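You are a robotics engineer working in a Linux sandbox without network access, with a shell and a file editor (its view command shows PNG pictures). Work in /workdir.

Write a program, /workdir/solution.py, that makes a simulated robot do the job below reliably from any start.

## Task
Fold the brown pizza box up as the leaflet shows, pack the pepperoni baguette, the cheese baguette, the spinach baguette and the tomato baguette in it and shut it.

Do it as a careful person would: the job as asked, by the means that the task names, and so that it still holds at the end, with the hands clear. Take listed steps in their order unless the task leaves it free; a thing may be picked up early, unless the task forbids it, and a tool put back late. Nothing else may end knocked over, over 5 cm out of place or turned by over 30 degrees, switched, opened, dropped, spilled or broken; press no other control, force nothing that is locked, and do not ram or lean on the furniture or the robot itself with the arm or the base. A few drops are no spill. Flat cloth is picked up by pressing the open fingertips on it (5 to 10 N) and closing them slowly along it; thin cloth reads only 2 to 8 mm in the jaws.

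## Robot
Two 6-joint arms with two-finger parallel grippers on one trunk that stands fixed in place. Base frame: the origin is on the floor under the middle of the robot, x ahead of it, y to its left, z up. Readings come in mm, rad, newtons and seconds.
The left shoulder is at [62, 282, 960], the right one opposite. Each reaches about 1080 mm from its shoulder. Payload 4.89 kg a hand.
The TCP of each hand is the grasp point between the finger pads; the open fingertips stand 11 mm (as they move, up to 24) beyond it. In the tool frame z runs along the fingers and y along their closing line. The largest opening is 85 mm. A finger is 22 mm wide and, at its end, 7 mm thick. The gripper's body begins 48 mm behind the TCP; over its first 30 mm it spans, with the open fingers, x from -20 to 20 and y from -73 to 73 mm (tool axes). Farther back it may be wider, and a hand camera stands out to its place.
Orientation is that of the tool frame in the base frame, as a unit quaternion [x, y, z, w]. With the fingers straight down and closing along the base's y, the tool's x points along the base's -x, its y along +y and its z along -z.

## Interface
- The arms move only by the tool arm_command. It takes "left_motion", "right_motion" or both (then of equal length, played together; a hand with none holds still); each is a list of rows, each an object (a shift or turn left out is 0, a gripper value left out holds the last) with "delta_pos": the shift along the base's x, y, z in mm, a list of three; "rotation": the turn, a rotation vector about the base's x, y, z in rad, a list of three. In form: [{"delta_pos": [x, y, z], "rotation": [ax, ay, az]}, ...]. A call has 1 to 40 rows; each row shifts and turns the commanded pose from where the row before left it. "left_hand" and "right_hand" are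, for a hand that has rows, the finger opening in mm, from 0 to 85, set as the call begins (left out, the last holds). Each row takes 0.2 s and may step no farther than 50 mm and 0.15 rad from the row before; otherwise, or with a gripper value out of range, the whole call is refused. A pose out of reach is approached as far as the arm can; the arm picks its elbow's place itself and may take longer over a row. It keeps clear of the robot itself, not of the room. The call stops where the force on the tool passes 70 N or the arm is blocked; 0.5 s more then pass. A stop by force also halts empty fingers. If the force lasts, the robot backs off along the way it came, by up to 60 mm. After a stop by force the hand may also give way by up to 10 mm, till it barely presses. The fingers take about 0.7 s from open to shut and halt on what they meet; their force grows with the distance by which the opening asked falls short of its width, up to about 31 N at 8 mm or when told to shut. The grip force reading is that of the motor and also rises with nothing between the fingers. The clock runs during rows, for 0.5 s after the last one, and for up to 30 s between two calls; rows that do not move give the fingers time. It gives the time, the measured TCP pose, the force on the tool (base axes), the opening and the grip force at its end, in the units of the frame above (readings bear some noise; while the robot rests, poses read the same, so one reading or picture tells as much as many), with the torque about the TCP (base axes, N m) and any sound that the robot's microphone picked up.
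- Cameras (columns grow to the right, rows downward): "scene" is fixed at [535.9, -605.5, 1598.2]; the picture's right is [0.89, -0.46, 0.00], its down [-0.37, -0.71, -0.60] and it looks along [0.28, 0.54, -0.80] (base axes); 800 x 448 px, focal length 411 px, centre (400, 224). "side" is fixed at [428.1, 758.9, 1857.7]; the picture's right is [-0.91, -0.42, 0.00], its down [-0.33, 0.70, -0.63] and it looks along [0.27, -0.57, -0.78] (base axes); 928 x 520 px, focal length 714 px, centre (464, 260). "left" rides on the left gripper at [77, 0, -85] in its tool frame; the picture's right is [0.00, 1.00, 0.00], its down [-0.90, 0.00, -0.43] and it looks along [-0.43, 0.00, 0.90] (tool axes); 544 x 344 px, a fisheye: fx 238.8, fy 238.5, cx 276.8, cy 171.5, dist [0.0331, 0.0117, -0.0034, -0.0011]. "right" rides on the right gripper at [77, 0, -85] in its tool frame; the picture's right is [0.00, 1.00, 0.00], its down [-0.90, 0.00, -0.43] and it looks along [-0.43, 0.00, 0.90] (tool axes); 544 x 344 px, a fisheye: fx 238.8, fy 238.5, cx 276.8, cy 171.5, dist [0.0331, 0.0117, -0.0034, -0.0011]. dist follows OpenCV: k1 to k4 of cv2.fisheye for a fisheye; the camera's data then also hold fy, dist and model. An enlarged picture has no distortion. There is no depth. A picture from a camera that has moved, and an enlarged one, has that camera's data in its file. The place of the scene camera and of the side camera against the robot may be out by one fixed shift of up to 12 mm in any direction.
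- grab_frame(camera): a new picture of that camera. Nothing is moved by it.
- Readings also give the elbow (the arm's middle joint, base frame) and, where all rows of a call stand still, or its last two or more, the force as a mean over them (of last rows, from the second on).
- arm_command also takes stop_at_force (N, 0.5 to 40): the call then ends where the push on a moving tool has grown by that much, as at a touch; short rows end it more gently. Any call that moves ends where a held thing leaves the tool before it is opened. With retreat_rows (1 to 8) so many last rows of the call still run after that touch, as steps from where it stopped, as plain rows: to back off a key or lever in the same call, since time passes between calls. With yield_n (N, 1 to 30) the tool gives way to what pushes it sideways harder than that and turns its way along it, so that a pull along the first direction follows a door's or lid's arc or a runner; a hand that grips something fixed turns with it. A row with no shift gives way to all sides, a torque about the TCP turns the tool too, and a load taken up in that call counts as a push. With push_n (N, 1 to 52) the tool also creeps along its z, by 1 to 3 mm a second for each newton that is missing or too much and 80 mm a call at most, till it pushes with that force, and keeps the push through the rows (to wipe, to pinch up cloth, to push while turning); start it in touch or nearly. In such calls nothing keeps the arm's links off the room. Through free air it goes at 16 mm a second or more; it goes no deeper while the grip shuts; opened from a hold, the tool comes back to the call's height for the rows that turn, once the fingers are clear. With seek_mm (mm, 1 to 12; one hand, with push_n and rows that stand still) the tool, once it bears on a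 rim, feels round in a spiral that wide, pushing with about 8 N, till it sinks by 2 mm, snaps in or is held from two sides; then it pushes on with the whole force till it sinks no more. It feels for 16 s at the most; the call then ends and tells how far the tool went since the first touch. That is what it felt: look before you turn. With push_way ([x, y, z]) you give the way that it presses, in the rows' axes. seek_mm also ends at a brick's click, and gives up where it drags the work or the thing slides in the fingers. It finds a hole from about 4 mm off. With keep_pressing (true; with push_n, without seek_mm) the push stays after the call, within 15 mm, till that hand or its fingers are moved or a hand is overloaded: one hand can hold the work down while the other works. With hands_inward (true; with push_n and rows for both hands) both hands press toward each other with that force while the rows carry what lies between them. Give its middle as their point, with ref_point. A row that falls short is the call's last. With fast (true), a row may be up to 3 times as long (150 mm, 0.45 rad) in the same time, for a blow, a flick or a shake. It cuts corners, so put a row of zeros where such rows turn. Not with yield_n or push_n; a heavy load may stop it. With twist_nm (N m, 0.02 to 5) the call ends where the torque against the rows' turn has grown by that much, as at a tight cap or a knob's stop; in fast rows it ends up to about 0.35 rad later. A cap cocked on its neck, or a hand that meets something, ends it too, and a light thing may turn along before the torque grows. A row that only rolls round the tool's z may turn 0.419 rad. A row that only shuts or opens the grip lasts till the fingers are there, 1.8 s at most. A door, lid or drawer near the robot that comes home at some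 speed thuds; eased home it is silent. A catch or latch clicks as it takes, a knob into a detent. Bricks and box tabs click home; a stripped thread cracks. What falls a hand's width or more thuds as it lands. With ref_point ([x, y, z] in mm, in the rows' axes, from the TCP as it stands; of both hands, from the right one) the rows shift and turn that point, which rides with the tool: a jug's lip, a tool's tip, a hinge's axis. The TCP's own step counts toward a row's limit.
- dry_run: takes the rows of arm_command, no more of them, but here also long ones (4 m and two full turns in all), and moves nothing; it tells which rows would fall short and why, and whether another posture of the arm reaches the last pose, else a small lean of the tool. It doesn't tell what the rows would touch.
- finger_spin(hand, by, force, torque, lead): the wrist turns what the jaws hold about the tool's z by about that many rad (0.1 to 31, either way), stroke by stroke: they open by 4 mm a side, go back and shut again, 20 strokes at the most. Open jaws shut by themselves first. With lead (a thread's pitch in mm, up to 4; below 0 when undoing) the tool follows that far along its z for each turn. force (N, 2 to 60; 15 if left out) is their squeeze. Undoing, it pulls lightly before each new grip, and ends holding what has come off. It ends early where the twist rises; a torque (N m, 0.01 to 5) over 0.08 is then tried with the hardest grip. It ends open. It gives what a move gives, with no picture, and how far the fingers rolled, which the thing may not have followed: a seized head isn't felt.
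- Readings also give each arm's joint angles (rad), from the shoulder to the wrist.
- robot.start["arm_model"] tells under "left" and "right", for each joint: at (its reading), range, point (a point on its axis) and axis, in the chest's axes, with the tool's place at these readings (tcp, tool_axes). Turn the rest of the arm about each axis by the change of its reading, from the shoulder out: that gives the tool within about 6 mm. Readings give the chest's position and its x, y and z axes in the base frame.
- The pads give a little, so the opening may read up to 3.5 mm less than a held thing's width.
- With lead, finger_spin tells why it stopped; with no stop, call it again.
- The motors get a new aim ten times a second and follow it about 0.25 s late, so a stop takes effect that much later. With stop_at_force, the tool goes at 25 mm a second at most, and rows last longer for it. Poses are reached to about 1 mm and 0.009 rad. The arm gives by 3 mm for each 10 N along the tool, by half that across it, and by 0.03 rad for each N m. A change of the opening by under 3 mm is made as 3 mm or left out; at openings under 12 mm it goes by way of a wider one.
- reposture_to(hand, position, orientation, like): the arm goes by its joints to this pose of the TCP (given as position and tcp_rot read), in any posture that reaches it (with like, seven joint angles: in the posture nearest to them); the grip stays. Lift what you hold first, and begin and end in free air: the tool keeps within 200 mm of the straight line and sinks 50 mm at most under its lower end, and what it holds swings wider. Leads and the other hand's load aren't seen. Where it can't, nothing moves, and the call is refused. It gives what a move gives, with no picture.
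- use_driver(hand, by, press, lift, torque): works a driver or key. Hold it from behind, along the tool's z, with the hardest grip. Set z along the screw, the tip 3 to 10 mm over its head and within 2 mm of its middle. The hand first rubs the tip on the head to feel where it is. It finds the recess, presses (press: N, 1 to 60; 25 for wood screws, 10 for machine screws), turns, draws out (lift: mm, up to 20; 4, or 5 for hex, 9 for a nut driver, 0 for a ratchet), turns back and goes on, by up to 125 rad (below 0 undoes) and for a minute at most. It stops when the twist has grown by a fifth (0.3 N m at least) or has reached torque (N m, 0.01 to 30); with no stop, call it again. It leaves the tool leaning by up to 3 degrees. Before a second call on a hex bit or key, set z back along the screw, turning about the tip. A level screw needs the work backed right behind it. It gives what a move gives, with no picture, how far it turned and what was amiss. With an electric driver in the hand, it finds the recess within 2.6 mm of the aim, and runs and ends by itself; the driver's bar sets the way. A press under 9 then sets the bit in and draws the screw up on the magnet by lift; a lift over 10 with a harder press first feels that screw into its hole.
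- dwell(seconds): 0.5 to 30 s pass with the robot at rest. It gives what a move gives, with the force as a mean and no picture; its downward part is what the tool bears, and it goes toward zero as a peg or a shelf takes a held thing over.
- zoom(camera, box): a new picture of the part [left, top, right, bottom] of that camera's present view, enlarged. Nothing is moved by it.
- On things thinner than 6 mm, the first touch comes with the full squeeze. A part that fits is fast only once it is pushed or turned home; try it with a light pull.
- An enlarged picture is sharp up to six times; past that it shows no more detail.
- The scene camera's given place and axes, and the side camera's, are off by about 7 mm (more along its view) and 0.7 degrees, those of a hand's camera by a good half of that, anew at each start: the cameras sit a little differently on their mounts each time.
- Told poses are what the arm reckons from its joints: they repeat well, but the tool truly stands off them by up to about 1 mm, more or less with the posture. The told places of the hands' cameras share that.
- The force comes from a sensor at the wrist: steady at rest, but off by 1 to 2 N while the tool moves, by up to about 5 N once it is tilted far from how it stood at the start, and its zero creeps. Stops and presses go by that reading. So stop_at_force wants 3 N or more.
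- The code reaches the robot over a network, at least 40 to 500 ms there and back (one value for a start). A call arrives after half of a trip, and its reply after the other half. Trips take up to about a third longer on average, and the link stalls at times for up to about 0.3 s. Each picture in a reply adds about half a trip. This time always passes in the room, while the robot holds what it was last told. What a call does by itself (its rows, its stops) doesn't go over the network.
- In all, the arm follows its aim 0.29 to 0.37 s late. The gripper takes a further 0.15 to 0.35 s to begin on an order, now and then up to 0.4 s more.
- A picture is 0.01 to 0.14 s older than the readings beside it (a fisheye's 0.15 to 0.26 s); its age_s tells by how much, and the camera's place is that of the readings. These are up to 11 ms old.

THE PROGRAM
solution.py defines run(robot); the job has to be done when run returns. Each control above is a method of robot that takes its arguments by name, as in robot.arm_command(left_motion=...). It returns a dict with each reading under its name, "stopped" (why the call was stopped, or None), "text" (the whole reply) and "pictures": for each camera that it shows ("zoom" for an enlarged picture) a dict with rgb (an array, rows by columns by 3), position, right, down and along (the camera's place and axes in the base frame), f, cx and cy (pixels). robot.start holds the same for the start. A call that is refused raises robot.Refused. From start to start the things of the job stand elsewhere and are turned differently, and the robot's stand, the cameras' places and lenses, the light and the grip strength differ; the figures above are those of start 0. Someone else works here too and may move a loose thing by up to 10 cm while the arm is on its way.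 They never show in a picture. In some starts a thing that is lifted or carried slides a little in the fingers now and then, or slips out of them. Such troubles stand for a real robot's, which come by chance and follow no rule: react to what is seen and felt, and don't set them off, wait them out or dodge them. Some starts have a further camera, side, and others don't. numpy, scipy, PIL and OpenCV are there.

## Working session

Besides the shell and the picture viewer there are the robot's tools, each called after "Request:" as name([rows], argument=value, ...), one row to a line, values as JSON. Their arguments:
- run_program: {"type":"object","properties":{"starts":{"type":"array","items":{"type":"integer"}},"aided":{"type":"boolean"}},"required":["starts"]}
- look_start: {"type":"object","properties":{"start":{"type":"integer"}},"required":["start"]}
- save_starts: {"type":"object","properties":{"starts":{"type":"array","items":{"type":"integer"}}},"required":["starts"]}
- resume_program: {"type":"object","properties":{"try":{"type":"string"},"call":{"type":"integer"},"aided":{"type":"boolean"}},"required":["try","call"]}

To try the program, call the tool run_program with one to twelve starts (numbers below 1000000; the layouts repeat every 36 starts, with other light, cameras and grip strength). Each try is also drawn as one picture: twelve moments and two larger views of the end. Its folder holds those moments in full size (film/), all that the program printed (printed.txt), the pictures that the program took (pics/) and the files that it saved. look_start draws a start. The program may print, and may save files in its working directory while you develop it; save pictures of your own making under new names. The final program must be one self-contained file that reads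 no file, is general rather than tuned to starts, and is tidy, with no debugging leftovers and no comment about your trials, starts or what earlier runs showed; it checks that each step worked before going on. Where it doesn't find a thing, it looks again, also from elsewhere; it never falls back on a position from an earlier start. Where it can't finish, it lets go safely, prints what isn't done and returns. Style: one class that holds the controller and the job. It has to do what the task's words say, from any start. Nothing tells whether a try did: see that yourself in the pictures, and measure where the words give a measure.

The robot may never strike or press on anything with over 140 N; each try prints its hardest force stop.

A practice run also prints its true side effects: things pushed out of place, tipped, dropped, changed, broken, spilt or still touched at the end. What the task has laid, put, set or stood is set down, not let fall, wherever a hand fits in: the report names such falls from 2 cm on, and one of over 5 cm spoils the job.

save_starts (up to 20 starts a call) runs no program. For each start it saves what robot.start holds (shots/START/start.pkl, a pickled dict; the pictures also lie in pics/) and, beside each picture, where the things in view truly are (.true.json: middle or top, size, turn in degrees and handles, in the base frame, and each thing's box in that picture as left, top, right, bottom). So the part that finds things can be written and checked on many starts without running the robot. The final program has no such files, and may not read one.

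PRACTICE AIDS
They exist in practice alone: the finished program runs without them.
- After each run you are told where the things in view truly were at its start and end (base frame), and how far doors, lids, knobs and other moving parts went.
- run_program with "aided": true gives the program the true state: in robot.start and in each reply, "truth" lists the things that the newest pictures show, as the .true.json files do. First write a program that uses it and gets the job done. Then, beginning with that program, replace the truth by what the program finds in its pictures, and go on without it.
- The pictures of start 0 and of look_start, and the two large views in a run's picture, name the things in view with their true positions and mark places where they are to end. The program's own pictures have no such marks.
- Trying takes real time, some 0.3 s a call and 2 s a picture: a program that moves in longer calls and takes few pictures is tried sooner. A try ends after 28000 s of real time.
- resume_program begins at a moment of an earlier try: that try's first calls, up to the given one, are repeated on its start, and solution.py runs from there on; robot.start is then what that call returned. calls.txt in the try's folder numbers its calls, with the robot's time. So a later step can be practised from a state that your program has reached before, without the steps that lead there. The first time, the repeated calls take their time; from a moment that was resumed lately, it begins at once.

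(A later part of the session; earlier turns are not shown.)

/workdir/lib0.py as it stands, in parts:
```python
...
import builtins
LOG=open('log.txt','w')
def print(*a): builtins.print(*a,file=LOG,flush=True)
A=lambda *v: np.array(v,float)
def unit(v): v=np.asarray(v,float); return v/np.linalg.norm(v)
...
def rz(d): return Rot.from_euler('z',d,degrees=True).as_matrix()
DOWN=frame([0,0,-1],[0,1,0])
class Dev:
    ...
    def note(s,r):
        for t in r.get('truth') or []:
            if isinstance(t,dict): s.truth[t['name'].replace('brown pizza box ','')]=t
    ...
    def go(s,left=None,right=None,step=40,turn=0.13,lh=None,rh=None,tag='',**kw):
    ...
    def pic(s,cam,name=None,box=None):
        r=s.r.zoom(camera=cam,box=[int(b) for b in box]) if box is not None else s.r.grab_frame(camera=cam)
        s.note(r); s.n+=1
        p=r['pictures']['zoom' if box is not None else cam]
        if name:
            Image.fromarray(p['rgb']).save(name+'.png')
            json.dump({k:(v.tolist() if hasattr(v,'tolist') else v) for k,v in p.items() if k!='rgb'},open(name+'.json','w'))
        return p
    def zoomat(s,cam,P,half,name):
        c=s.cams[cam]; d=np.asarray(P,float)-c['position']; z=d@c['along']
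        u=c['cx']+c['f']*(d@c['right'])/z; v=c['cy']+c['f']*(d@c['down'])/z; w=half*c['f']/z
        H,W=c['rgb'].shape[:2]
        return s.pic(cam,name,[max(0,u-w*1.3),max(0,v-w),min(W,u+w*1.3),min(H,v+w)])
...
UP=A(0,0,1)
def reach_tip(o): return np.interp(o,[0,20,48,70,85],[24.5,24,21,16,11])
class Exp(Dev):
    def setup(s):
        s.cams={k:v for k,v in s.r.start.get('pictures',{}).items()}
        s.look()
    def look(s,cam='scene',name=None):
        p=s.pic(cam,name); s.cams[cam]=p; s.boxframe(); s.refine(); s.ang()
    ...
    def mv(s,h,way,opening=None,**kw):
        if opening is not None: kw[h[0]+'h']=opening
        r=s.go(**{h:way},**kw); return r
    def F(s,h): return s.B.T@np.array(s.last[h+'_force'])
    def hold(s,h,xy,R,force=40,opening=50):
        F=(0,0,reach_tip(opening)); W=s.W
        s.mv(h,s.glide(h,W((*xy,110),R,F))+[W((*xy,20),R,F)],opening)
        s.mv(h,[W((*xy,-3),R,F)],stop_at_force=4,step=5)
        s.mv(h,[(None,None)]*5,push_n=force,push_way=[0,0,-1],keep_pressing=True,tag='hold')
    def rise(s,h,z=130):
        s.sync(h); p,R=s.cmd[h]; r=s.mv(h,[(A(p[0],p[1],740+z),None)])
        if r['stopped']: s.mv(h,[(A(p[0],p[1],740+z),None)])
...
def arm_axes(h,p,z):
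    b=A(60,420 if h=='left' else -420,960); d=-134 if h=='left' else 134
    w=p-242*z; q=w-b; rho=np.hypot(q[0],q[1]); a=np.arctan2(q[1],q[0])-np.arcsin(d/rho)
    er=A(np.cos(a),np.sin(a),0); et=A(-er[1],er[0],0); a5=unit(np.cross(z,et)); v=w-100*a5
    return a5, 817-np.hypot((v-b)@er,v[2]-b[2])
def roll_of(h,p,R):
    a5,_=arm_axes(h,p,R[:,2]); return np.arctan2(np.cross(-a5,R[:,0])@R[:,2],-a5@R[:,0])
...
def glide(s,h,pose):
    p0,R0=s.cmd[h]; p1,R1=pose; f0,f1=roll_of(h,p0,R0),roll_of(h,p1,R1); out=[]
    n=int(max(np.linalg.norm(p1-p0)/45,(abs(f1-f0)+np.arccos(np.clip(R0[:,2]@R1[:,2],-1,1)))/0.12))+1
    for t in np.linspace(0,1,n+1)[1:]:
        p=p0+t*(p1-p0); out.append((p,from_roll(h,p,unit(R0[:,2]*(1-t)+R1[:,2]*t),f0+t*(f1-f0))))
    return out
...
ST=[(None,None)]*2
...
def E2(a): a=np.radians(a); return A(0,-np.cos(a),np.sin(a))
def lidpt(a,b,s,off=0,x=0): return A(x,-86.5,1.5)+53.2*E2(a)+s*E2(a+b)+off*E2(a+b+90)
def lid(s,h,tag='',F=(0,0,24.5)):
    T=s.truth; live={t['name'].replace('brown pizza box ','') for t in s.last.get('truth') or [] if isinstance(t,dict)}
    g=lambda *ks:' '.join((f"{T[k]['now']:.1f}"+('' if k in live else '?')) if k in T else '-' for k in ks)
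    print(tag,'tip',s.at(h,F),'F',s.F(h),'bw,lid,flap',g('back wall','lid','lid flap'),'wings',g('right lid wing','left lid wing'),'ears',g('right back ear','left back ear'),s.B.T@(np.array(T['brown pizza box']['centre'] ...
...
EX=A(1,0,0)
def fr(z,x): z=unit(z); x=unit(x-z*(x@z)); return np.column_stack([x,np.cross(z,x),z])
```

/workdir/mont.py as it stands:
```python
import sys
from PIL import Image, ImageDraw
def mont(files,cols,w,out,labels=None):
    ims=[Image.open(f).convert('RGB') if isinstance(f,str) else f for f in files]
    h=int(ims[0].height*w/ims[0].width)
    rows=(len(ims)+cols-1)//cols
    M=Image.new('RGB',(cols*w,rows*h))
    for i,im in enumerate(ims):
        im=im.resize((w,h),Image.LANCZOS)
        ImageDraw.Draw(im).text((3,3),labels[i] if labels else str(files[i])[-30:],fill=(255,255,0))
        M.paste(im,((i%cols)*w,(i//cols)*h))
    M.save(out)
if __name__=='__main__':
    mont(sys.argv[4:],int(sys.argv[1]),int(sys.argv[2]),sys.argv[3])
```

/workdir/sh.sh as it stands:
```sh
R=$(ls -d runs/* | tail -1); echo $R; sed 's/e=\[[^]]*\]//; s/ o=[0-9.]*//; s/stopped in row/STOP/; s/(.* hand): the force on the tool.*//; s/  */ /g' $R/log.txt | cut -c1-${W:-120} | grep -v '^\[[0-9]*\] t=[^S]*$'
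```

Request:
resume_program(try="037_start14", call=140, aided=true)

```text
start 14: the program ran to its end; ended at 413 s after 25 calls; force stops 0; side effects: snack box is still touched; picture: runs/038_start14/film.png
truly, at the start (base frame, mm): brown pizza box middle [713.0, -110.0, 741.0], turned 172.0 degrees; pepperoni baguette middle [664.0, 251.0, 757.0], turned -108.0 degrees; brown pizza box inside top [713.0, -112.0, 743.0], turned 172.0 degrees; cheese baguette middle [739.0, 224.0, 757.0], turned -113.0 degrees; spinach baguette middle [814.0, 196.0, 757.0], turned -109.0 degrees; tomato baguette middle [889.0, 168.0, 757.0], turned -111.0 degrees; brown pizza box right back ear middle [553.0, -201.0, 741.0], turned to 0.0 degrees (shut 90.0, open 0.0); brown pizza box right side middle [569.0, -89.0, 741.0], turned to 0.0 degrees (shut 90.0, open 0.0); brown pizza box right lid wing middle [547.0, -313.0, 741.0], turned to 0.0 degrees (shut 90.0, open 0.0); brown pizza box back wall middle [697.0, -223.0, 741.0], turned to -0.0 degrees (shut 90.0, open 0.0); brown pizza box right front ear middle [586.0, 22.0, 741.0], turned to -0.0 degrees (shut 90.0, open 0.0); brown pizza box lid middle [681.0, -329.0, 741.0], turned to 0.0 degrees (shut 90.0, open 0.0); baguette board middle [777.0, 210.0, 744.0], turned -110.0 degrees; brown pizza box front wall middle [730.0, 2.0, 741.0], turned to -0.0 degrees (shut 90.0, open 0.0); brown pizza box inner wall middle [738.0, 60.0, 741.0], turned to -0.0 degrees (shut 90.0, open 0.0); brown pizza box wall top middle [734.0, 31.0, 741.0], turned to -0.0 degrees (shut 90.0, open 0.0)
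truly, at the end (base frame, mm): brown pizza box middle [720.0, -112.0, 741.0], turned 172.0 degrees; pepperoni baguette middle [664.0, 251.0, 757.0], turned -108.0 degrees; brown pizza box inside top [720.0, -114.0, 743.0], turned 172.0 degrees; cheese baguette middle [739.0, 224.0, 757.0], turned -113.0 degrees; spinach baguette middle [814.0, 196.0, 757.0], turned -109.0 degrees; tomato baguette middle [889.0, 168.0, 757.0], turned -111.0 degrees; brown pizza box inner wall middle [731.0, -33.0, 770.0], turned to 98.7 degrees (shut 90.0, open 0.0); brown pizza box front wall middle [732.0, -26.0, 768.0], turned to 89.6 degrees (shut 90.0, open 0.0); brown pizza box wall top middle [731.0, -29.0, 795.0], turned to 80.4 degrees (shut 90.0, open 0.0); brown pizza box left front ear middle [821.0, -41.0, 769.0], turned to 89.8 degrees (shut 90.0, open 0.0); brown pizza box left side middle [839.0, -128.0, 768.0], turned to 88.7 degrees (shut 90.0, open 0.0); brown pizza box right side middle [602.0, -96.0, 768.0], turned to 88.7 degrees (shut 90.0, open 0.0); brown pizza box back wall middle [706.0, -220.0, 757.0], turned to 34.3 degrees (shut 90.0, open 0.0); brown pizza box left back ear middle [799.0, -210.0, 769.0], turned to 83.8 degrees (shut 90.0, open 0.0); brown pizza box right back ear middle [619.0, -186.0, 769.0], turned to 83.8 degrees (shut 90.0, open 0.0); brown pizza box right lid wing middle [573.0, -274.0, 843.0], turned to 59.8 degrees (shut 90.0, open 0.0)
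truly, parts that move: brown pizza box right back ear turns from 90 (shut) to 0 (open) degrees: 0 at the start, 0 to 89.6 on the way, 83.8 at the end; brown pizza box right side turns from 90 (shut) to 0 (open) degrees: 0 at the start, 0 to 88.8 on the way, 88.7 at the end; brown pizza box right lid wing turns from 90 (shut) to 0 (open) degrees: 0 at the start, 0 to 110.6 on the way, 59.8 at the end; brown pizza box back wall turns from 90 (shut) to 0 (open) degrees: -0 at the start, -0 to 89.8 on the way, 34.3 at the end; brown pizza box right front ear turns from 90 (shut) to 0 (open) degrees: -0 at the start, -0 to -0 on the way, -0 at the end; brown pizza box lid turns from 90 (shut) to 0 (open) degrees: 0 at the start, 0 to 25.1 on the way, 10.5 at the end; brown pizza box front wall turns from 90 (shut) to 0 (open) degrees: -0 at the start, -0 to 89.6 on the way, 89.6 at the end; brown pizza box inner wall turns from 90 (shut) to 0 (open) degrees: -0 at the start, -0 to 98.7 on the way, 98.7 at the end
```

```bash
cd /workdir; W=220 sh sh.sh; tail -1 runs/038_start14/calls.txt; python3 mont.py 1 600 v/m.png runs/038_start14/f-1.png
```

```text
runs/038_start14
 ang iw=99 fw=90 wt=80 lf=-1 ls=89 rs=89 bw=40 lbe=85 rbe=85 l=10 [720, -112, 741, 172]
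 ang iw=99 fw=90 wt=80 lf=-1 ls=89 rs=89 bw=40 lbe=85 rbe=85 l=10 [720, -112, 741, 172]
over tip [-149. -195.8 134. ] F [-1. 0.7 0.2] bw,lid,flap 40.2 10.4 -0.6 wings 0.0 0.0 ears 84.8 84.8 [0.2 0. 1. ] 
fork tip [-147.6 -155.6 159.9] F [-0.6 -0.4 -0.4] bw,lid,flap 57.0 10.4? -0.6 wings 0.0 0.0? ears 86.8 86.8 [0.2 0. 1. ] 
50 tip [-137.9 -131. 167.5] F [-6.7 -0.5 0.3] bw,lid,flap 60.9 10.4? -0.6 wings 36.5 0.0? ears 87.2 87.2 [0.2 0. 1. ] 
[7] t=369.6 r tip=[-121.8 -123.7 170. ] F=[-4.3 0.7 0.9] STOP 6 (right hand): the held thing left the tool;
90 tip [-121.8 -123.7 170. ] F [-4.4 0.1 0.9] bw,lid,flap 60.2 12.8 -0.6 wings 71.9 0.0? ears 87.2? 87.1 [0.2 0. 1. ] 
118 tip [ -98.1 -127.2 170. ] F [-4.2 0.1 0.1] bw,lid,flap 56.1 11.9 -1.6 wings 110.6 0.0? ears 87.2? 86.7 [0.2 0. 1. ] 
free tip [-131.2 -237. 240.9] F [-0.6 0.7 -0.6] bw,lid,flap 40.0 11.9? -1.5 wings 62.8 0.0? ears 84.8 84.8 [0.2 0. 1. ] 
beside tip [-189. -188.1 148.8] F [-1. 0.7 1.4] bw,lid,flap 40.0 11.9? -1.5 wings 62.8 0.0? ears 84.8 84.8 [0.2 0. 1. ] 
behind tip [-126.9 -126. 176.2] F [-1.3 -0.5 0.4] bw,lid,flap 53.4 11.9? -1.5 wings 64.2 0.0? ears 86.5 86.5 [0.2 0. 1. ] 
set tip [-148.7 -143.2 169.7] F [-0.7 1. 0.5] bw,lid,flap 40.6 10.5 -1.5? wings 62.8 0.0? ears 84.9 84.9 [0.2 0. 1. ] 
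120 tip [-118.8 -141.7 166.4] F [-1.2 0.4 0.7] bw,lid,flap 40.6 10.5 -1.5? wings 62.8 0.0? ears 84.9 84.9 [0.2 0. 1. ] 
100 tip [ -98.8 -142.2 166.3] F [-1.1 0.7 0.5] bw,lid,flap 40.6 10.5 -1.5? wings 62.8 0.0? ears 84.9 84.9 [0.2 0. 1. ] 
76 tip [ -74.8 -142. 166.4] F [-1.2 0.7 0.5] bw,lid,flap 40.6 10.5 -1.5 wings 62.8 0.0? ears 84.9? 84.9 [0.2 0. 1. ] 
squeeze tip [ -74.5 -146.6 164.9] F [-0.8 1. 0.8] bw,lid,flap 40.6 10.5 -1.5 wings 62.8 0.0? ears 84.9? 84.9 [0.2 0. 1. ] 
free tip [-158.6 -237.2 240.3] F [-0.8 1.2 0.5] bw,lid,flap 34.3 10.5? -1.5? wings 59.8 0.0? ears 83.8 83.8 [0.2 0. 1. ] 
165 412.6 s grab_frame
```

```bash
cd /workdir; python3 - <<'E'
s=open('lib0.py').read()
s=s.replace("""        r=s.go(**{h:way},**kw); return r""","""        r=s.go(**{h:way},**kw)
        if r['stopped'] and 'held thing' in r['stopped'] and 'stop_at_force' not in kw:
            real=[w for w in way if w[0] is not None]
            if real:
                p,R=s.cmd[h]; k=int(np.argmin([np.linalg.norm(w[0]-p)+(100*np.linalg.norm(Rot.from_matrix(w[1]@R.T).as_rotvec()) if w[1] is not None else 0) for w in real]))
                r=s.go(**{h:real[k:]+[(None,None)]*2},**kw)
        return r""")
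open('lib0.py','w').write(s)
E
cat > e14.py <<'E'
def LF(a,b): return lidpt(a,b,0),E2(a+b),E2(a+b+90)
def wing(d,sx,fork=True):
        W=d.W; robot=d.r
        def K(a,b,phi,s=120,dd=34):
            o,es,en=LF(a,b); t=np.radians(phi); ed=sx*EX*np.cos(t)+en*np.sin(t)
            return W(o+sx*114.6*EX+s*es+dd*ed,fr(-es,-sx*ed))
        if fork:
            d.mv('right',d.glide('right',K(40,11,0,230))+[K(40,11,0)],60); d.pic('right'); d.lid('right','over')
            d.mv('right',[K(a,12,0) for a in (50,58)]+ST*2,7); d.lid('right','fork')
            d.mv('right',[K(58,12,p) for p in np.linspace(8,125,18)]+ST); d.lid('right','rolled')
            d.note(robot.dwell(seconds=3))
            d.mv('right',[K(58,12,p) for p in np.linspace(115,68,6)]+[K(50,12,68),K(42,12,68)]); d.mv('right',ST,30); d.mv('right',[K(42,12,68,230)]); d.pic('side'); d.lid('right','free')
        g=np.radians(35); eo=sx*EX
        def S(a,b,x,s,w,psi,up=0):
            o,es,en=LF(a,b); z=-(es*np.cos(g)+eo*np.sin(g)); e2=eo*np.cos(g)-es*np.sin(g); p=np.radians(psi)
            u=e2*np.cos(p)+en*np.sin(p); v=-e2*np.sin(p)+en*np.cos(p)
            return W(o+eo*(114.6+x)+s*es-1.5*en-10*v+w/2*u-up*z,fr(z,sx*v),(0,0,reach_tip(w)))
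        d.mv('right',d.glide('right',S(26,11,-15,140,64,30,100))+[S(26,11,-15,140,64,30)],64); d.pic('right'); d.lid('right','beside')
        d.mv('right',[S(a,11,-15,140,64,30) for a in (36,46,58)]+ST); d.lid('right','behind')
        d.mv('right',[S(58,11,-13,138,54,35),S(58,11,-12,136,44,40)]+ST,44); d.lid('right','44')
        d.mv('right',[S(58,11,x,135,44,p) for x,p in zip(np.linspace(-15,-30,4),np.linspace(43,52,4))]+ST); d.lid('right','sweep')
        d.mv('right',[S(58,11,x,s,33,p) for x,s,p in zip(np.linspace(-30,-50,7),np.linspace(134,128,7),np.linspace(58,90,7))]+ST,33); d.lid('right','under')
        d.mv('right',[S(58,11,-50,128,23,90)]+ST*2,23); d.lid('right','squeeze')
        d.note(robot.dwell(seconds=7)); d.zoomat('side',d.o+d.B@A(0,-100,120),220,f'f{sx}'); d.lid('right','held')
        d.mv('right',[S(58,11,-50,128,64,90)]+ST,64); d.mv('right',[S(48,11,-40,128,64,90),S(38,11,-30,128,64,90),S(38,11,-30,128,64,90,110)]); d.pic('side'); d.lid('right','free')
def run(robot):
    d=Exp(robot); d.setup(); W=d.W; d.look('side')
    wing(d,-1,False); wing(d,1)
E
cat lib0.py e14.py > solution.py; sed -n 148,154p runs/038_start14/calls.txt
```

```text
148 372.5 s arm_command
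149 376.2 s dwell
150 380.3 s arm_command
151 382.2 s arm_command
152 383.6 s arm_command
153 383.9 s grab_frame
154 388.1 s arm_command
```

Request:
resume_program(try="038_start14", call=153, aided=true)

```text
start 14: the program ran to its end; ended at 465 s after 35 calls; force stops 0; side effects: snack box is still touched; picture: runs/039_start14/film.png
truly, at the start (base frame, mm): brown pizza box middle [713.0, -110.0, 741.0], turned 172.0 degrees; pepperoni baguette middle [664.0, 251.0, 757.0], turned -108.0 degrees; brown pizza box inside top [713.0, -112.0, 743.0], turned 172.0 degrees; cheese baguette middle [739.0, 224.0, 757.0], turned -113.0 degrees; spinach baguette middle [814.0, 196.0, 757.0], turned -109.0 degrees; tomato baguette middle [889.0, 168.0, 757.0], turned -111.0 degrees; brown pizza box right back ear middle [553.0, -201.0, 741.0], turned to 0.0 degrees (shut 90.0, open 0.0); brown pizza box right side middle [569.0, -89.0, 741.0], turned to 0.0 degrees (shut 90.0, open 0.0); brown pizza box right lid wing middle [547.0, -313.0, 741.0], turned to 0.0 degrees (shut 90.0, open 0.0); brown pizza box back wall middle [697.0, -223.0, 741.0], turned to -0.0 degrees (shut 90.0, open 0.0); brown pizza box right front ear middle [586.0, 22.0, 741.0], turned to -0.0 degrees (shut 90.0, open 0.0); brown pizza box lid middle [681.0, -329.0, 741.0], turned to 0.0 degrees (shut 90.0, open 0.0); baguette board middle [777.0, 210.0, 744.0], turned -110.0 degrees; brown pizza box front wall middle [730.0, 2.0, 741.0], turned to -0.0 degrees (shut 90.0, open 0.0); brown pizza box inner wall middle [738.0, 60.0, 741.0], turned to -0.0 degrees (shut 90.0, open 0.0); brown pizza box wall top middle [734.0, 31.0, 741.0], turned to -0.0 degrees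 (shut 90.0, open 0.0)
truly, at the end (base frame, mm): brown pizza box middle [721.0, -112.0, 741.0], turned 172.0 degrees; pepperoni baguette middle [664.0, 251.0, 757.0], turned -108.0 degrees; brown pizza box inside top [721.0, -114.0, 743.0], turned 172.0 degrees; cheese baguette middle [739.0, 224.0, 757.0], turned -113.0 degrees; spinach baguette middle [814.0, 196.0, 757.0], turned -109.0 degrees; tomato baguette middle [889.0, 168.0, 757.0], turned -111.0 degrees; brown pizza box inner wall middle [731.0, -33.0, 770.0], turned to 98.7 degrees (shut 90.0, open 0.0); brown pizza box front wall middle [732.0, -26.0, 768.0], turned to 89.5 degrees (shut 90.0, open 0.0); brown pizza box wall top middle [732.0, -29.0, 795.0], turned to 80.4 degrees (shut 90.0, open 0.0); brown pizza box left front ear middle [821.0, -41.0, 769.0], turned to 89.7 degrees (shut 90.0, open 0.0); brown pizza box left side middle [839.0, -128.0, 768.0], turned to 88.7 degrees (shut 90.0, open 0.0); brown pizza box right side middle [602.0, -96.0, 768.0], turned to 88.7 degrees (shut 90.0, open 0.0); brown pizza box back wall middle [707.0, -219.0, 757.0], turned to 36.7 degrees (shut 90.0, open 0.0); brown pizza box lid flap middle [687.0, -367.0, 907.0], turned to -1.5 degrees (shut 90.0, open 0.0); brown pizza box left lid wing middle [825.0, -305.0, 845.0], turned to 46.4 degrees (shut 90.0, open 0.0); brown pizza box left back ear middle [799.0, -209.0, 769.0], turned to 84.3 degrees (shut 90.0, open 0.0)
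truly, parts that move: brown pizza box right back ear turns from 90 (shut) to 0 (open) degrees: 0 at the start, 0 to 87.2 on the way, 84.3 at the end; brown pizza box right side turns from 90 (shut) to 0 (open) degrees: 0 at the start, 0 to 88.7 on the way, 88.7 at the end; brown pizza box right lid wing turns from 90 (shut) to 0 (open) degrees: 0 at the start, 0 to 150 on the way, 89.3 at the end; brown pizza box back wall turns from 90 (shut) to 0 (open) degrees: -0 at the start, -0 to 60.9 on the way, 36.7 at the end; brown pizza box right front ear turns from 90 (shut) to 0 (open) degrees: -0 at the start, -0 to 89.8 on the way, 89.7 at the end; brown pizza box lid turns from 90 (shut) to 0 (open) degrees: 0 at the start, 0 to 21.1 on the way, 10.4 at the end; brown pizza box front wall turns from 90 (shut) to 0 (open) degrees: -0 at the start, -0 to 89.6 on the way, 89.5 at the end; brown pizza box inner wall turns from 90 (shut) to 0 (open) degrees: -0 at the start, -0 to 98.7 on the way, 98.7 at the end
```

```bash
cd /workdir; W=220 sh sh.sh; tail -1 runs/039_start14/calls.txt; python3 mont.py 2 600 v/m.png runs/039_start14/f-1.png runs/039_start14/f1.png
```

```text
runs/039_start14
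 ang iw=99 fw=90 wt=80 rfe=90 ls=89 rs=89 bw=40 lbe=85 rbe=85 lf=-2 [720, -112, 741, 172]
 ang iw=99 fw=90 wt=80 rfe=90 ls=89 rs=89 bw=40 lbe=85 rbe=85 lf=-2 [720, -112, 741, 172]
beside tip [-120. -221.5 98.4] F [-1.2 0.4 1.2] bw,lid,flap 40.0 10.2? -1.5? wings 62.8 - ears 84.8 84.8 [-0.2 -0. 1. ] 
behind tip [-120.1 -149.4 156.3] F [-1. -0.1 0.5] bw,lid,flap 57.4 10.2? -1.5 wings 62.8 - ears 86.9 86.9 [-0.2 -0. 1. ] 
44 tip [-118.6 -152.2 160.5] F [-1.4 0.5 0. ] bw,lid,flap 57.2 10.2? -1.4 wings 64.5 - ears 86.8 86.8 [-0.2 -0. 1. ] 
sweep tip [ -99.5 -147.2 161.6] F [-4.1 0.4 -0.6] bw,lid,flap 58.1 12.9 -1.4 wings 107.2 - ears 86.8? 86.9 [-0.2 -0. 1. ] 
under tip [ -70.3 -142.9 164.5] F [-4.3 0.6 0.6] bw,lid,flap 56.3 14.3 3.3 wings 138.5 - ears 86.8? 86.8 [-0.2 -0. 1. ] 
squeeze tip [ -70.1 -147.9 163.2] F [1.8 0.8 0.5] bw,lid,flap 55.4 14.7 2.9 wings 150.0 - ears 86.8? 86.7 [-0.2 -0. 1. ] 
held tip [ -70.1 -147.9 163.2] F [1.8 0.8 0.5] bw,lid,flap 55.5 14.5 2.9 wings 150.0 - ears 86.8? 86.7 [-0.2 -0. 1. ] 
free tip [-150.6 -240.3 209.9] F [-0.8 1.3 0.4] bw,lid,flap 40.9 21.1? -2.9? wings 89.3 - ears 84.9 84.9 [-0.2 -0. 1. ] 
over tip [ 150.3 -202.5 128.5] F [-0.7 0.7 0.2] bw,lid,flap 40.9 21.1? -2.9? wings 89.3? 0.0 ears 84.9 84.9 [0.8 0.1 1. ] 
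fork tip [ 150.2 -155.3 158.7] F [-0.5 0.1 -0.3] bw,lid,flap 56.9 21.1? -2.9? wings 89.3? 0.0 ears 84.9? 86.8 [0.8 0.1 1. ] 
rolled tip [ 96.8 -129.1 168.6] F [0.3 0.3 0. ] bw,lid,flap 40.1 10.4 -2.9? wings 89.3? 52.4 ears 84.9? 86.8? [0.8 0.1 1. ] 
free tip [ 129.5 -234.2 241.1] F [-0.8 0.6 0.1] bw,lid,flap 36.7 10.4? -2.9? wings 89.3? 46.4? ears 84.3 84.3 [0.8 0.1 1. ] 
[22] t=442.9 r tip=[ 161.6 -267.6 178.1] F=[-1. 1. -0.5] SHORT 
beside tip [ 161.6 -267.6 178.1] F [-1.1 0.9 -0.5] bw,lid,flap 36.7 10.4? -2.9? wings 89.3? 46.4? ears 84.3 84.3 [0.8 0.1 1. ] 
[24] t=444.9 r tip=[ 159.5 -243.6 204. ] F=[-0.5 0.1 -1. ] SHORT 
behind tip [ 159.5 -243.6 204. ] F [-0.5 0. -1. ] bw,lid,flap 36.7 10.4? -2.9? wings 89.3? 46.4 ears 84.3 84.3 [0.8 0.1 1. ] 
[25] t=446.8 r tip=[ 156.3 -244.1 206.8] F=[-0.1 0.5 -0.9] SHORT 
44 tip [ 156.3 -244.1 206.8] F [-0.2 0.5 -0.9] bw,lid,flap 36.7 10.4? -2.9? wings 89.3? 46.4 ears 84.3 84.3 [0.8 0.1 1. ] 
[26] t=448.9 r tip=[ 136. -239.6 209.3] F=[ 0.3 0.6 -0.6] SHORT 
sweep tip [ 136. -239.6 209.3] F [ 0.2 0.6 -0.6] bw,lid,flap 36.7 10.4? -2.9? wings 89.3? 46.4 ears 84.3 84.3 [0.8 0.1 1. ] 
[27] t=451.7 r tip=[ 103.2 -235.4 211.9] F=[ 0.2 0.5 -0.8] SHORT 
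under tip [ 103.2 -235.4 211.9] F [ 0.1 0.5 -0.8] bw,lid,flap 36.7 10.4? -1.5 wings 89.3? 46.4? ears 84.3 84.3 [0.8 0.1 1. ] 
[28] t=453.8 r tip=[ 103.8 -240.2 210.3] F=[-0.3 0.6 -0.5] SHORT 
squeeze tip [ 103.8 -240.2 210.3] F [-0.4 0.6 -0.5] bw,lid,flap 36.7 10.4? -1.5 wings 89.3? 46.4? ears 84.3 84.3 [0.8 0.1 1. ] 
held tip [ 103.8 -240.2 210.3] F [-0.4 0.6 -0.5] bw,lid,flap 36.7 10.4? -1.5 wings 89.3? 46.4? ears 84.3 84.3 [0.8 0.1 1. ] 
[30] t=463.7 r tip=[ 101.1 -219.9 213.6] F=[-0.2 0.6 -0.8] SHORT 
[31] t=464.8 r tip=[ 103.6 -228.5 210.6] F=[-0.5 0.8 -1.2] SHORT 
free tip [ 103.6 -228.5 210.6] F [-0.6 0.7 -1.2] bw,lid,flap 36.7 10.4? -1.5 wings 89.3? 46.4 ears 84.3? 84.3 [0.8 0.1 1. ] 
188 465.0 s grab_frame
```

```bash
cd /workdir
cat maps.py summ.py rect.py | head -120
```

```text
from rect import *
import glob,sys
tiles=[]
for s in map(int,sys.argv[1:]):
    acc=None
    for cam in ['side','scene']:
        c=load(f'shots/{s}/pics/000_{cam}'); im=rectify(c,(0,0),-90,(-650,750),(300,1300),0.27,740)
        if acc is None: acc=im
        else:
            m=im.sum(2)>0; acc[m]=im[m]
    acc=np.ascontiguousarray(acc[:,:,::-1])
    U=lambda x,y:(int((-y+650)*.27),int((1300-x)*.27))
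    for by in (420,-420): cv2.circle(acc,U(60,by),int(926*.27),(0,255,0),1)
    for x in range(400,1300,100): cv2.circle(acc,U(x,0),1,(0,0,255),2)
    cv2.putText(acc,str(s),(3,15),0,0.5,(0,255,255),2)
    tiles.append(acc)
cv2.imwrite('v/a.png',np.vstack([np.hstack(tiles[i:i+4]) for i in range(0,len(tiles),4)]))
import json,glob,pickle
for s in range(36):
    T={}
    for f in glob.glob(f'shots/{s}/pics/*.true.json'):
        for t in json.load(open(f))['things']: T[t['name']]=t
    st=pickle.load(open(f'shots/{s}/start.pkl','rb'))
    b=T['brown pizza box']
    bb=T.get('baguette board',{})
    I=lambda v:[int(x) for x in v] if v else None
    print(s,len(st['pictures']),'box',I(b['centre']),I(b['size']),int(b['yaw']),'board',I(bb.get('centre')),bb.get('yaw'), 'ch',st['chest position'][2], [(n[:1],I(T[n+' baguette']['centre']),int(T[n+' baguette']['yaw'])) for n in ['pepperoni','tomato'] if n+' baguette' in T], I(T['cheese baguette']['size']) if 'cheese baguette' in T else None,[k for k in T if 'pizza' not in k and 'baguette' not in k])
import numpy as np, json, cv2
def load(n):
    c=json.load(open(n+'.json')); c={k:(np.array(v) if isinstance(v,list) else v) for k,v in c.items()}
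    c['rgb']=cv2.imread(n+'.png')[:,:,::-1].copy(); return c
def project(c,P):
    d=np.asarray(P,float)-c['position']; x,y,z=d@c['right'],d@c['down'],d@c['along']
    if c.get('model')=='fisheye':
        r=np.hypot(x,y)+1e-9; t=np.arctan2(r,z); k=c['dist']; td=t*(1+k[0]*t**2+k[1]*t**4+k[2]*t**6+k[3]*t**8)
        return np.stack([c['cx']+c['f']*td*x/r,c['cy']+c['fy']*td*y/r],-1)
    return np.stack([c['cx']+c['f']*x/z,c['cy']+c['f']*y/z],-1)
def rectify(c,o,yaw,xr,yr,s,z):
    X,Y=np.meshgrid(np.arange(xr[0],xr[1],1/s),np.arange(yr[1],yr[0],-1/s))
    a=np.radians(yaw); P=np.stack([o[0]+X*np.cos(a)-Y*np.sin(a),o[1]+X*np.sin(a)+Y*np.cos(a),0*X+z],-1)
    uv=(project(c,P)-0.5).astype(np.float32)
    return cv2.remap(c['rgb'],uv[...,0],uv[...,1],cv2.INTER_LINEAR)
```

```bash
cd /workdir; python3 maps.py 0 1 2 3 4 5 6 7 8 9 10 11 12 13 15 16 17 18 19 20; python3 summ.py | cut -c1-150
```

```text
0 4 box [746, -124, 741] [238, 173, 3] -177 board [860, 281, 744] 128.0 ch 959.8 [('p', [954, 356, 757], 130), ('t', [766, 207, 757], 127)] [130, 46, 
1 4 box [699, -186, 741] [238, 173, 3] -160 board None None ch 959.9 [('p', [976, 142, 757], 34), ('t', [847, 345, 757], 31)] [130, 46, 19] []
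2 4 box [769, -273, 741] [238, 173, 3] -144 board [743, 127, 744] 116.0 ch 959.9 [('p', [850, 180, 757], 118), ('t', [635, 74, 757], 115)] [130, 46, 1
3 4 box [751, -99, 741] [238, 173, 3] 168 board [817, 289, 744] -174.0 ch 960.0 [('p', [805, 408, 757], -172), ('t', [829, 169, 757], -175)] [130, 46,
4 4 box [774, -271, 741] [238, 173, 3] 165 board [880, 164, 744] 108.0 ch 959.7 [('p', [994, 202, 757], 110), ('t', [766, 127, 757], 107)] [130, 46, 1
5 4 box [811, -95, 741] [238, 173, 3] -170 board [863, 234, 744] 61.0 ch 960.0 [('p', [969, 177, 757], 63), ('t', [758, 292, 757], 60)] [130, 46, 19] 
6 4 box [792, -128, 741] [238, 173, 3] -173 board [830, 286, 744] 133.0 ch 960.1 [('p', [918, 368, 757], 135), ('t', [743, 204, 757], 132)] [130, 46, 
7 4 box [809, -248, 741] [238, 173, 3] -152 board [587, 114, 744] 135.0 ch 960.0 [('p', [672, 199, 757], 137), ('t', [502, 29, 757], 134)] [130, 46, 1
8 4 box [742, -119, 741] [238, 173, 3] 177 board [831, 294, 744] 128.0 ch 960.0 [('p', [926, 369, 757], 130), ('t', [737, 220, 757], 127)] [130, 46, 1
9 4 box [767, -220, 741] [238, 173, 3] -146 board [602, 110, 744] 126.0 ch 960.0 [('p', [699, 182, 757], 128), ('t', [505, 39, 757], 125)] [130, 46, 1
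10 4 box [786, -150, 741] [238, 173, 3] -172 board [840, 285, 744] -51.0 ch 960.0 [('p', [747, 209, 757], -49), ('t', [933, 361, 757], -52)] [130, 46,
11 4 box [784, -180, 741] [238, 173, 3] 166 board [805, 158, 744] -81.0 ch 959.9 [('p', [686, 139, 757], -79), ('t', [923, 177, 757], -82)] [130, 46, 
12 4 box [770, -15, 741] [238, 173, 3] 171 board [743, 306, 744] 108.0 ch 959.9 [('p', [857, 343, 757], 110), ('t', [628, 269, 757], 107)] [130, 46, 1
13 4 box [770, -134, 741] [238, 173, 3] 170 board None None ch 960.0 [('p', [653, 269, 757], -115), ('t', [867, 160, 757], -118)] [130, 46, 19] []
14 4 box [713, -110, 741] [238, 173, 3] 172 board [777, 210, 744] -110.0 ch 960.1 [('p', [664, 251, 757], -108), ('t', [889, 168, 757], -111)] [130, 4
15 4 box [730, -281, 741] [238, 173, 3] 152 board [762, 143, 744] 37.0 ch 960.1 [('p', [834, 46, 757], 39), ('t', [690, 239, 757], 36)] [130, 46, 19] 
16 4 box [782, -188, 741] [238, 173, 3] -142 board [516, 113, 744] 154.0 ch 960.2 [('p', [568, 221, 757], 156), ('t', [464, 5, 757], 153)] [130, 46, 1
17 4 box [718, -256, 741] [238, 173, 3] -164 board [715, 148, 744] 163.0 ch 960.0 [('p', [749, 262, 757], 165), ('t', [680, 33, 757], 162)] [130, 46, 
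18 4 box [725, -110, 741] [238, 173, 3] 148 board [730, 321, 744] -82.0 ch 960.1 [('p', [611, 305, 757], -80), ('t', [849, 336, 757], -83)] [130, 46, 
19 4 box [723, -277, 741] [238, 173, 3] -174 board [781, 151, 744] -19.0 ch 959.9 [('p', [742, 38, 757], -17), ('t', [819, 265, 757], -20)] [130, 46, 
20 4 box [788, -227, 741] [238, 173, 3] 178 board None None ch 960.0 [('p', [995, 46, 757], 51), ('t', [813, 203, 757], 48)] [130, 46, 19] []
21 4 box [708, -230, 741] [238, 173, 3] 164 board [823, 162, 744] 74.0 ch 960.2 [('p', [939, 130, 757], 76), ('t', [708, 194, 757], 73)] [130, 46, 19]
22 4 box [733, -357, 741] [238, 173, 3] 179 board None None ch 959.9 [('p', [986, 35, 757], 78), ('t', [753, 93, 757], 75)] [130, 46, 19] []
23 4 box [726, -190, 741] [238, 173, 3] 178 board None None ch 960.0 [('p', [1005, 347, 757], 146), ('t', [863, 153, 757], 143)] [130, 46, 19] []
24 4 box [751, -117, 741] [238, 173, 3] -176 board [779, 267, 744] -158.0 ch 960.2 [('p', [733, 378, 757], -156), ('t', [824, 156, 757], -159)] [130, 
25 4 box [781, -129, 741] [238, 173, 3] 180 board [912, 193, 744] -97.0 ch 960.0 [('p', [793, 208, 757], -95), ('t', [1031, 178, 757], -98)] [130, 46,
26 4 box [720, -238, 741] [238, 173, 3] -172 board [834, 245, 744] -84.0 ch 960.1 [('p', [715, 233, 757], -82), ('t', [954, 257, 757], -85)] [130, 46,
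27 4 box [818, -234, 741] [238, 173, 3] -167 board [643, 122, 744] 180.0 ch 960.0 [('p', [643, 242, 757], -178), ('t', [642, 2, 757], 179)] [130, 46, 
28 4 box [737, -159, 741] [238, 173, 3] 178 board None None ch 960.1 [('p', [948, 113, 757], 85), ('t', [710, 143, 757], 82)] [130, 46, 19] []
29 4 box [757, -249, 741] [238, 173, 3] 180 board [770, 221, 744] -161.0 ch 960.0 [('p', [731, 335, 757], -159), ('t', [809, 107, 757], -162)] [130, 4
30 4 box [774, -168, 741] [238, 173, 3] -166 board [776, 131, 744] -77.0 ch 960.1 [('p', [659, 104, 757], -75), ('t', [892, 158, 757], -78)] [130, 46,
31 4 box [793, -255, 741] [238, 173, 3] 148 board [843, 149, 744] 39.0 ch 960.0 [('p', [919, 56, 757], 41), ('t', [768, 242, 757], 38)] [130, 46, 19] 
32 4 box [794, -263, 741] [238, 173, 3] 180 board [861, 138, 744] -23.0 ch 959.9 [('p', [813, 28, 757], -21), ('t', [909, 248, 757], -24)] [130, 46, 1
33 4 box [700, -184, 741] [238, 173, 3] -160 board [696, 204, 744] 22.0 ch 960.0 [('p', [740, 93, 757], 24), ('t', [651, 316, 757], 21)] [130, 46, 19]
34 4 box [806, -251, 741] [238, 173, 3] 179 board None None ch 960.1 [('p', [1076, 172, 757], 113), ('t', [852, 87, 757], 110)] [130, 46, 19] []
35 4 box [766, -232, 741] [238, 173, 3] -168 board [848, 117, 744] -101.0 ch 960.0 [('p', [731, 140, 757], -99), ('t', [966, 93, 757], -102)] [130, 46
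```

View /workdir/v/a.png

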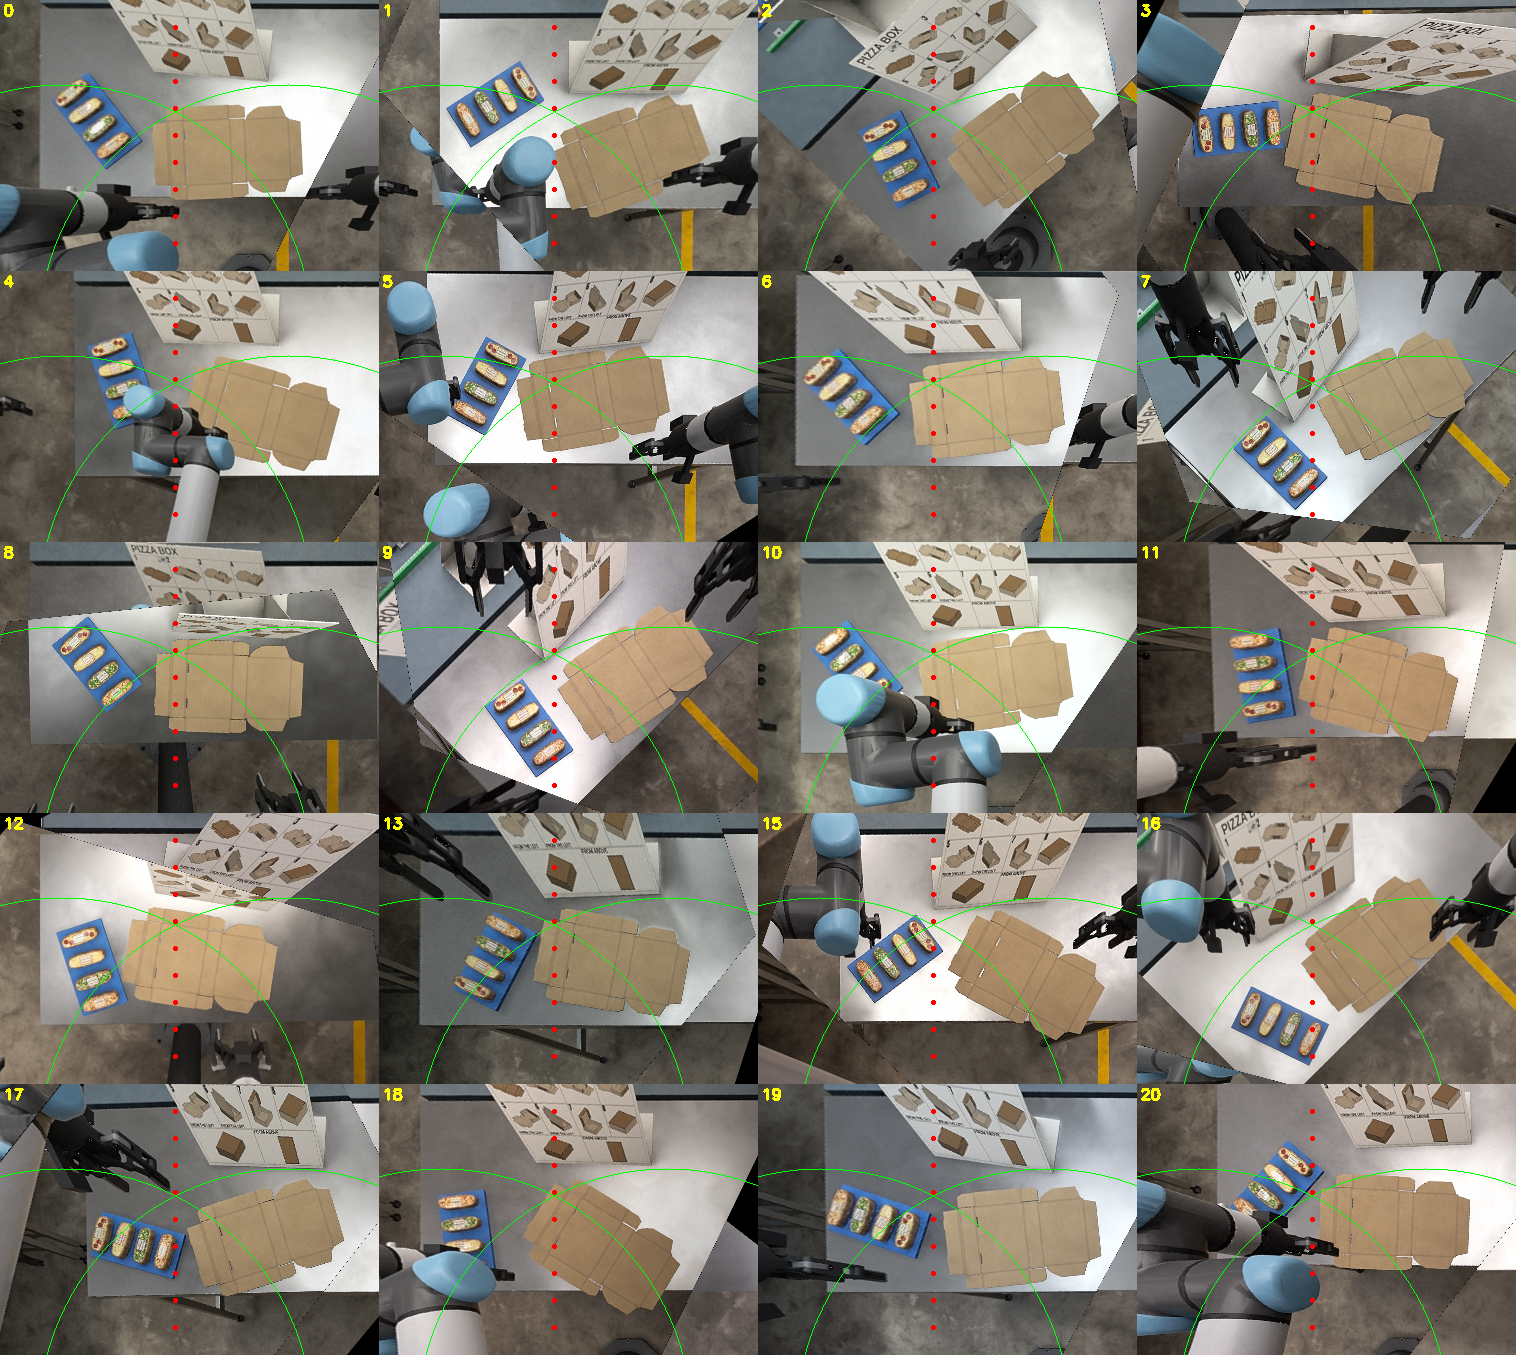

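```bash
cd /workdir; cat > t1.py <<'E'
exec(open('lib0.py').read().replace("LOG=open('log.txt','w')","import sys; LOG=sys.stdout"))
def LF(a,b): return lidpt(a,b,0),E2(a+b),E2(a+b+90)
def chk(o0,yaw,gam=35,A0=26,A1=58):
  B=rz(yaw); out=[]
  for sx in (-1,1):
    g=np.radians(gam); eo=sx*EX
    def S(a,b,x,s,w,psi,up=0):
        o,es,en=LF(a,b); z=-(es*np.cos(g)+eo*np.sin(g)); e2=eo*np.cos(g)-es*np.sin(g); p=np.radians(psi)
        u=e2*np.cos(p)+en*np.sin(p); v=-e2*np.sin(p)+en*np.cos(p)
        Q=B@fr(z,sx*v); return A(*o0,740)+B@(o+eo*(114.6+x)+s*es-1.5*en-10*v+w/2*u-up*z)-Q@A(0,0,reach_tip(w)),Q
    for P in (S(A0,11,-15,140,64,30,60),S(A0,11,-15,140,64,30),S(A1,11,-15,140,64,30),S(A1,11,-50,128,23,90)):
        out.append((int(arm_axes('right',P[0],P[1][:,2])[1]),int(np.degrees(roll_of('right',*P)))))
  print(o0,yaw,out)
for o,y in (((720,-112),-8),((720,-200),0),((720,-200),-25),((720,-200),-45),((760,-250),-25),((760,-250),-45),((760,-250),-60),((700,-150),20),((700,-150),0)): chk(o,y)
E
python3 t1.py
```

```text
(720, -112) -8 [(640, -68), (594, -50), (534, -42), (485, 16), (-44, 14), (-4, 15), (-18, 49), (27, -10)]
(720, -200) 0 [(515, -102), (514, -87), (528, -67), (475, -4), (-121, 8), (-75, 9), (-54, 40), (-7, -19)]
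(720, -200) -25 [(762, -61), (680, -37), (569, -28), (529, 29), (63, 17), (100, 19), (64, 54), (109, -4)]
(720, -200) -45 [(724, 3), (661, 4), (516, 4), (503, 58), (241, 27), (270, 31), (183, 68), (220, 10)]
(760, -250) -25 [(695, -59), (631, -40), (546, -34), (501, 23), (6, 16), (44, 18), (17, 52), (62, -6)]
(760, -250) -45 [(723, -5), (651, -2), (510, -3), (490, 51), (180, 26), (210, 29), (133, 66), (172, 7)]
(760, -250) -60 [(627, 25), (587, 21), (445, 21), (446, 75), (326, 35), (349, 42), (229, 78), (261, 21)]
(700, -150) 20 [(355, -118), (369, -109), (453, -89), (406, -24), (-211, 3), (-161, 3), (-108, 32), (-61, -28)]
(700, -150) 0 [(562, -96), (554, -79), (545, -60), (492, 1), (-91, 9), (-46, 10), (-34, 42), (12, -17)]
```

```bash
cd /workdir; cat >> lib0.py <<'E'
def LF(a,b): return lidpt(a,b,0),E2(a+b),E2(a+b+90)
def lean(dirxy,deg,R=None):
    v=unit(A(*dirxy,0)); t=np.radians(deg); z=-UP*np.cos(t)-v*np.sin(t); return fr(z,v)
def wing(d,sx):
        W=d.W; robot=d.r
        def K(a,b,phi,s=120,dd=33):
            o,es,en=LF(a,b); t=np.radians(phi); ed=sx*EX*np.cos(t)+en*np.sin(t)
            return W(o+sx*114.6*EX+s*es+dd*ed,fr(-es,-sx*ed))
        d.mv('right',d.glide('right',K(40,11,0,230))+[K(40,11,0)],60); d.pic('right'); d.lid('right','over')
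        d.mv('right',[K(a,12,0) for a in (45,50)]+ST*2,0); d.lid('right','fork')
        d.mv('right',[K(50,12,p) for p in np.linspace(8,115,16)]+ST); d.lid('right','rolled')
        d.note(robot.dwell(seconds=3))
        d.mv('right',[K(50,12,p) for p in np.linspace(108,64,6)]+[K(42,12,64)]); d.mv('right',ST,30); d.mv('right',[K(42,12,64,230)]); d.pic('side'); d.lid('right','free')
        g=np.radians(35); eo=sx*EX
        def S(a,b,x,s,w,psi,up=0):
            o,es,en=LF(a,b); z=-(es*np.cos(g)+eo*np.sin(g)); e2=eo*np.cos(g)-es*np.sin(g); p=np.radians(psi)
            u=e2*np.cos(p)+en*np.sin(p); v=-e2*np.sin(p)+en*np.cos(p)
            return W(o+eo*(114.6+x)+s*es-1.5*en-10*v+w/2*u-up*z,fr(z,sx*v),(0,0,reach_tip(w)))
        d.mv('right',d.glide('right',S(26,11,-15,140,64,30,100))+[S(26,11,-15,140,64,30)],64); d.pic('right'); d.lid('right','beside')
        d.mv('right',[S(a,11,-15,140,64,30) for a in (36,46,58)]+ST); d.lid('right','behind')
        d.mv('right',[S(58,11,-13,138,54,35),S(58,11,-12,136,44,40)]+ST,44)
        d.mv('right',[S(58,11,x,135,44,p) for x,p in zip(np.linspace(-15,-30,4),np.linspace(43,52,4))]+ST); d.lid('right','sweep')
        d.mv('right',[S(58,11,x,s,33,p) for x,s,p in zip(np.linspace(-30,-50,7),np.linspace(134,128,7),np.linspace(58,90,7))]+ST,33); d.lid('right','under')
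        d.mv('right',[S(58,11,-50,128,23,90)]+ST*2,23)
        d.note(robot.dwell(seconds=7)); d.lid('right','held')
        d.mv('right',[S(58,11,-50,128,64,90)]+ST,64); d.mv('right',[S(48,11,-40,128,64,90),S(38,11,-30,128,64,90),S(38,11,-30,128,64,90,110)]); d.pic('side'); d.lid('right','free')
E
cat > e15.py <<'E'
def run(robot):
    d=Exp(robot); d.setup(); W=d.W; d.look('side')
    d.rise('right',220); d.mv('right',d.glide('right',W((-160,-350,260),rz(90)@DOWN)))
    R=fr(-UP,-EX)
    d.mv('left',d.glide('left',W((0,83,120),R))+[W((0,83,22),R)],40); d.mv('left',ST*2,0)
    B0=d.B; way=[]
    for t in np.linspace(0,1,10)[1:]:
        d.B=B0@rz(-45*t); way.append(W((0,83,22+2*np.sin(t*np.pi)),R))
    d.mv('left',way+ST,tag='turn'); d.mv('left',ST,40); d.rise('left',120); d.pic('scene'); d.pic('side'); d.lid('left','turned'); print(d.truth['brown pizza box'],np.degrees(np.arctan2(d.B[1,0],d.B[0,0])))
    d.hold('left',(0,-5),lean((-0.45,0.9),35))
    def G(a,b,c=0,lap=26): t=a+b; return W(lidpt(a,b,163.3)+(42.6-lap)*E2(t+c),fr(-E2(t+c),-EX))
    R=fr(-E2(40),-EX); o=60; F=(0,-o/2*np.sign(R[1,1]),reach_tip(o))
    d.mv('right',d.glide('right',W((0,-390,120),R,F))+[W((0,-370,-30),R,F),W((0,-322,-30),R,F)],o); d.pic('right'); d.lid('right','under',F)
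    def Q(a,b): return W(lidpt(a,b,205.9)+24*R[:,2],R,F)
    d.mv('right',[Q(0.5*b,b) for b in np.linspace(0,18,6)]+ST); d.lid('right','ramp',F)
    d.mv('right',[G(13,22,3)]+ST*3,0); d.lid('right','pinch')
    d.mv('right',[G(a,20,-max(0,a-70)*0.6) for a in np.linspace(16,91,20)]+ST); d.lid('right','up')
    d.note(robot.dwell(seconds=6)); d.zoomat('side',d.o+d.B@A(0,-60,100),260,'f0')
    d.mv('right',[G(a,b) for a,b in zip(np.linspace(88,42,9),np.linspace(20,11,9))]+ST); d.lid('right','back')
    d.mv('right',ST*2,60); d.mv('right',[G(42,11,0,-30)]+ST); d.lid('right','free')
    wing(d,-1); wing(d,1)
    d.mv('right',d.glide('right',G(40,11,0,-40))+[G(40,11)],60); d.mv('right',ST*2,0); d.pic('right'); d.lid('right','flap')
    d.mv('right',[G(40,11,c) for c in np.linspace(8,96,13)]+ST); d.note(robot.dwell(seconds=5)); d.lid('right','rolled')
    d.mv('right',[G(40,11,c) for c in np.linspace(90,55,6)]+ST); d.mv('right',ST,40); d.mv('right',[G(40,11,55,-40)]); d.pic('side'); d.lid('right','free')
    d.zoomat('side',d.o+d.B@A(0,-60,100),260,'f1')
E
cat lib0.py e15.py > solution.py
```

```text
(no output)
```

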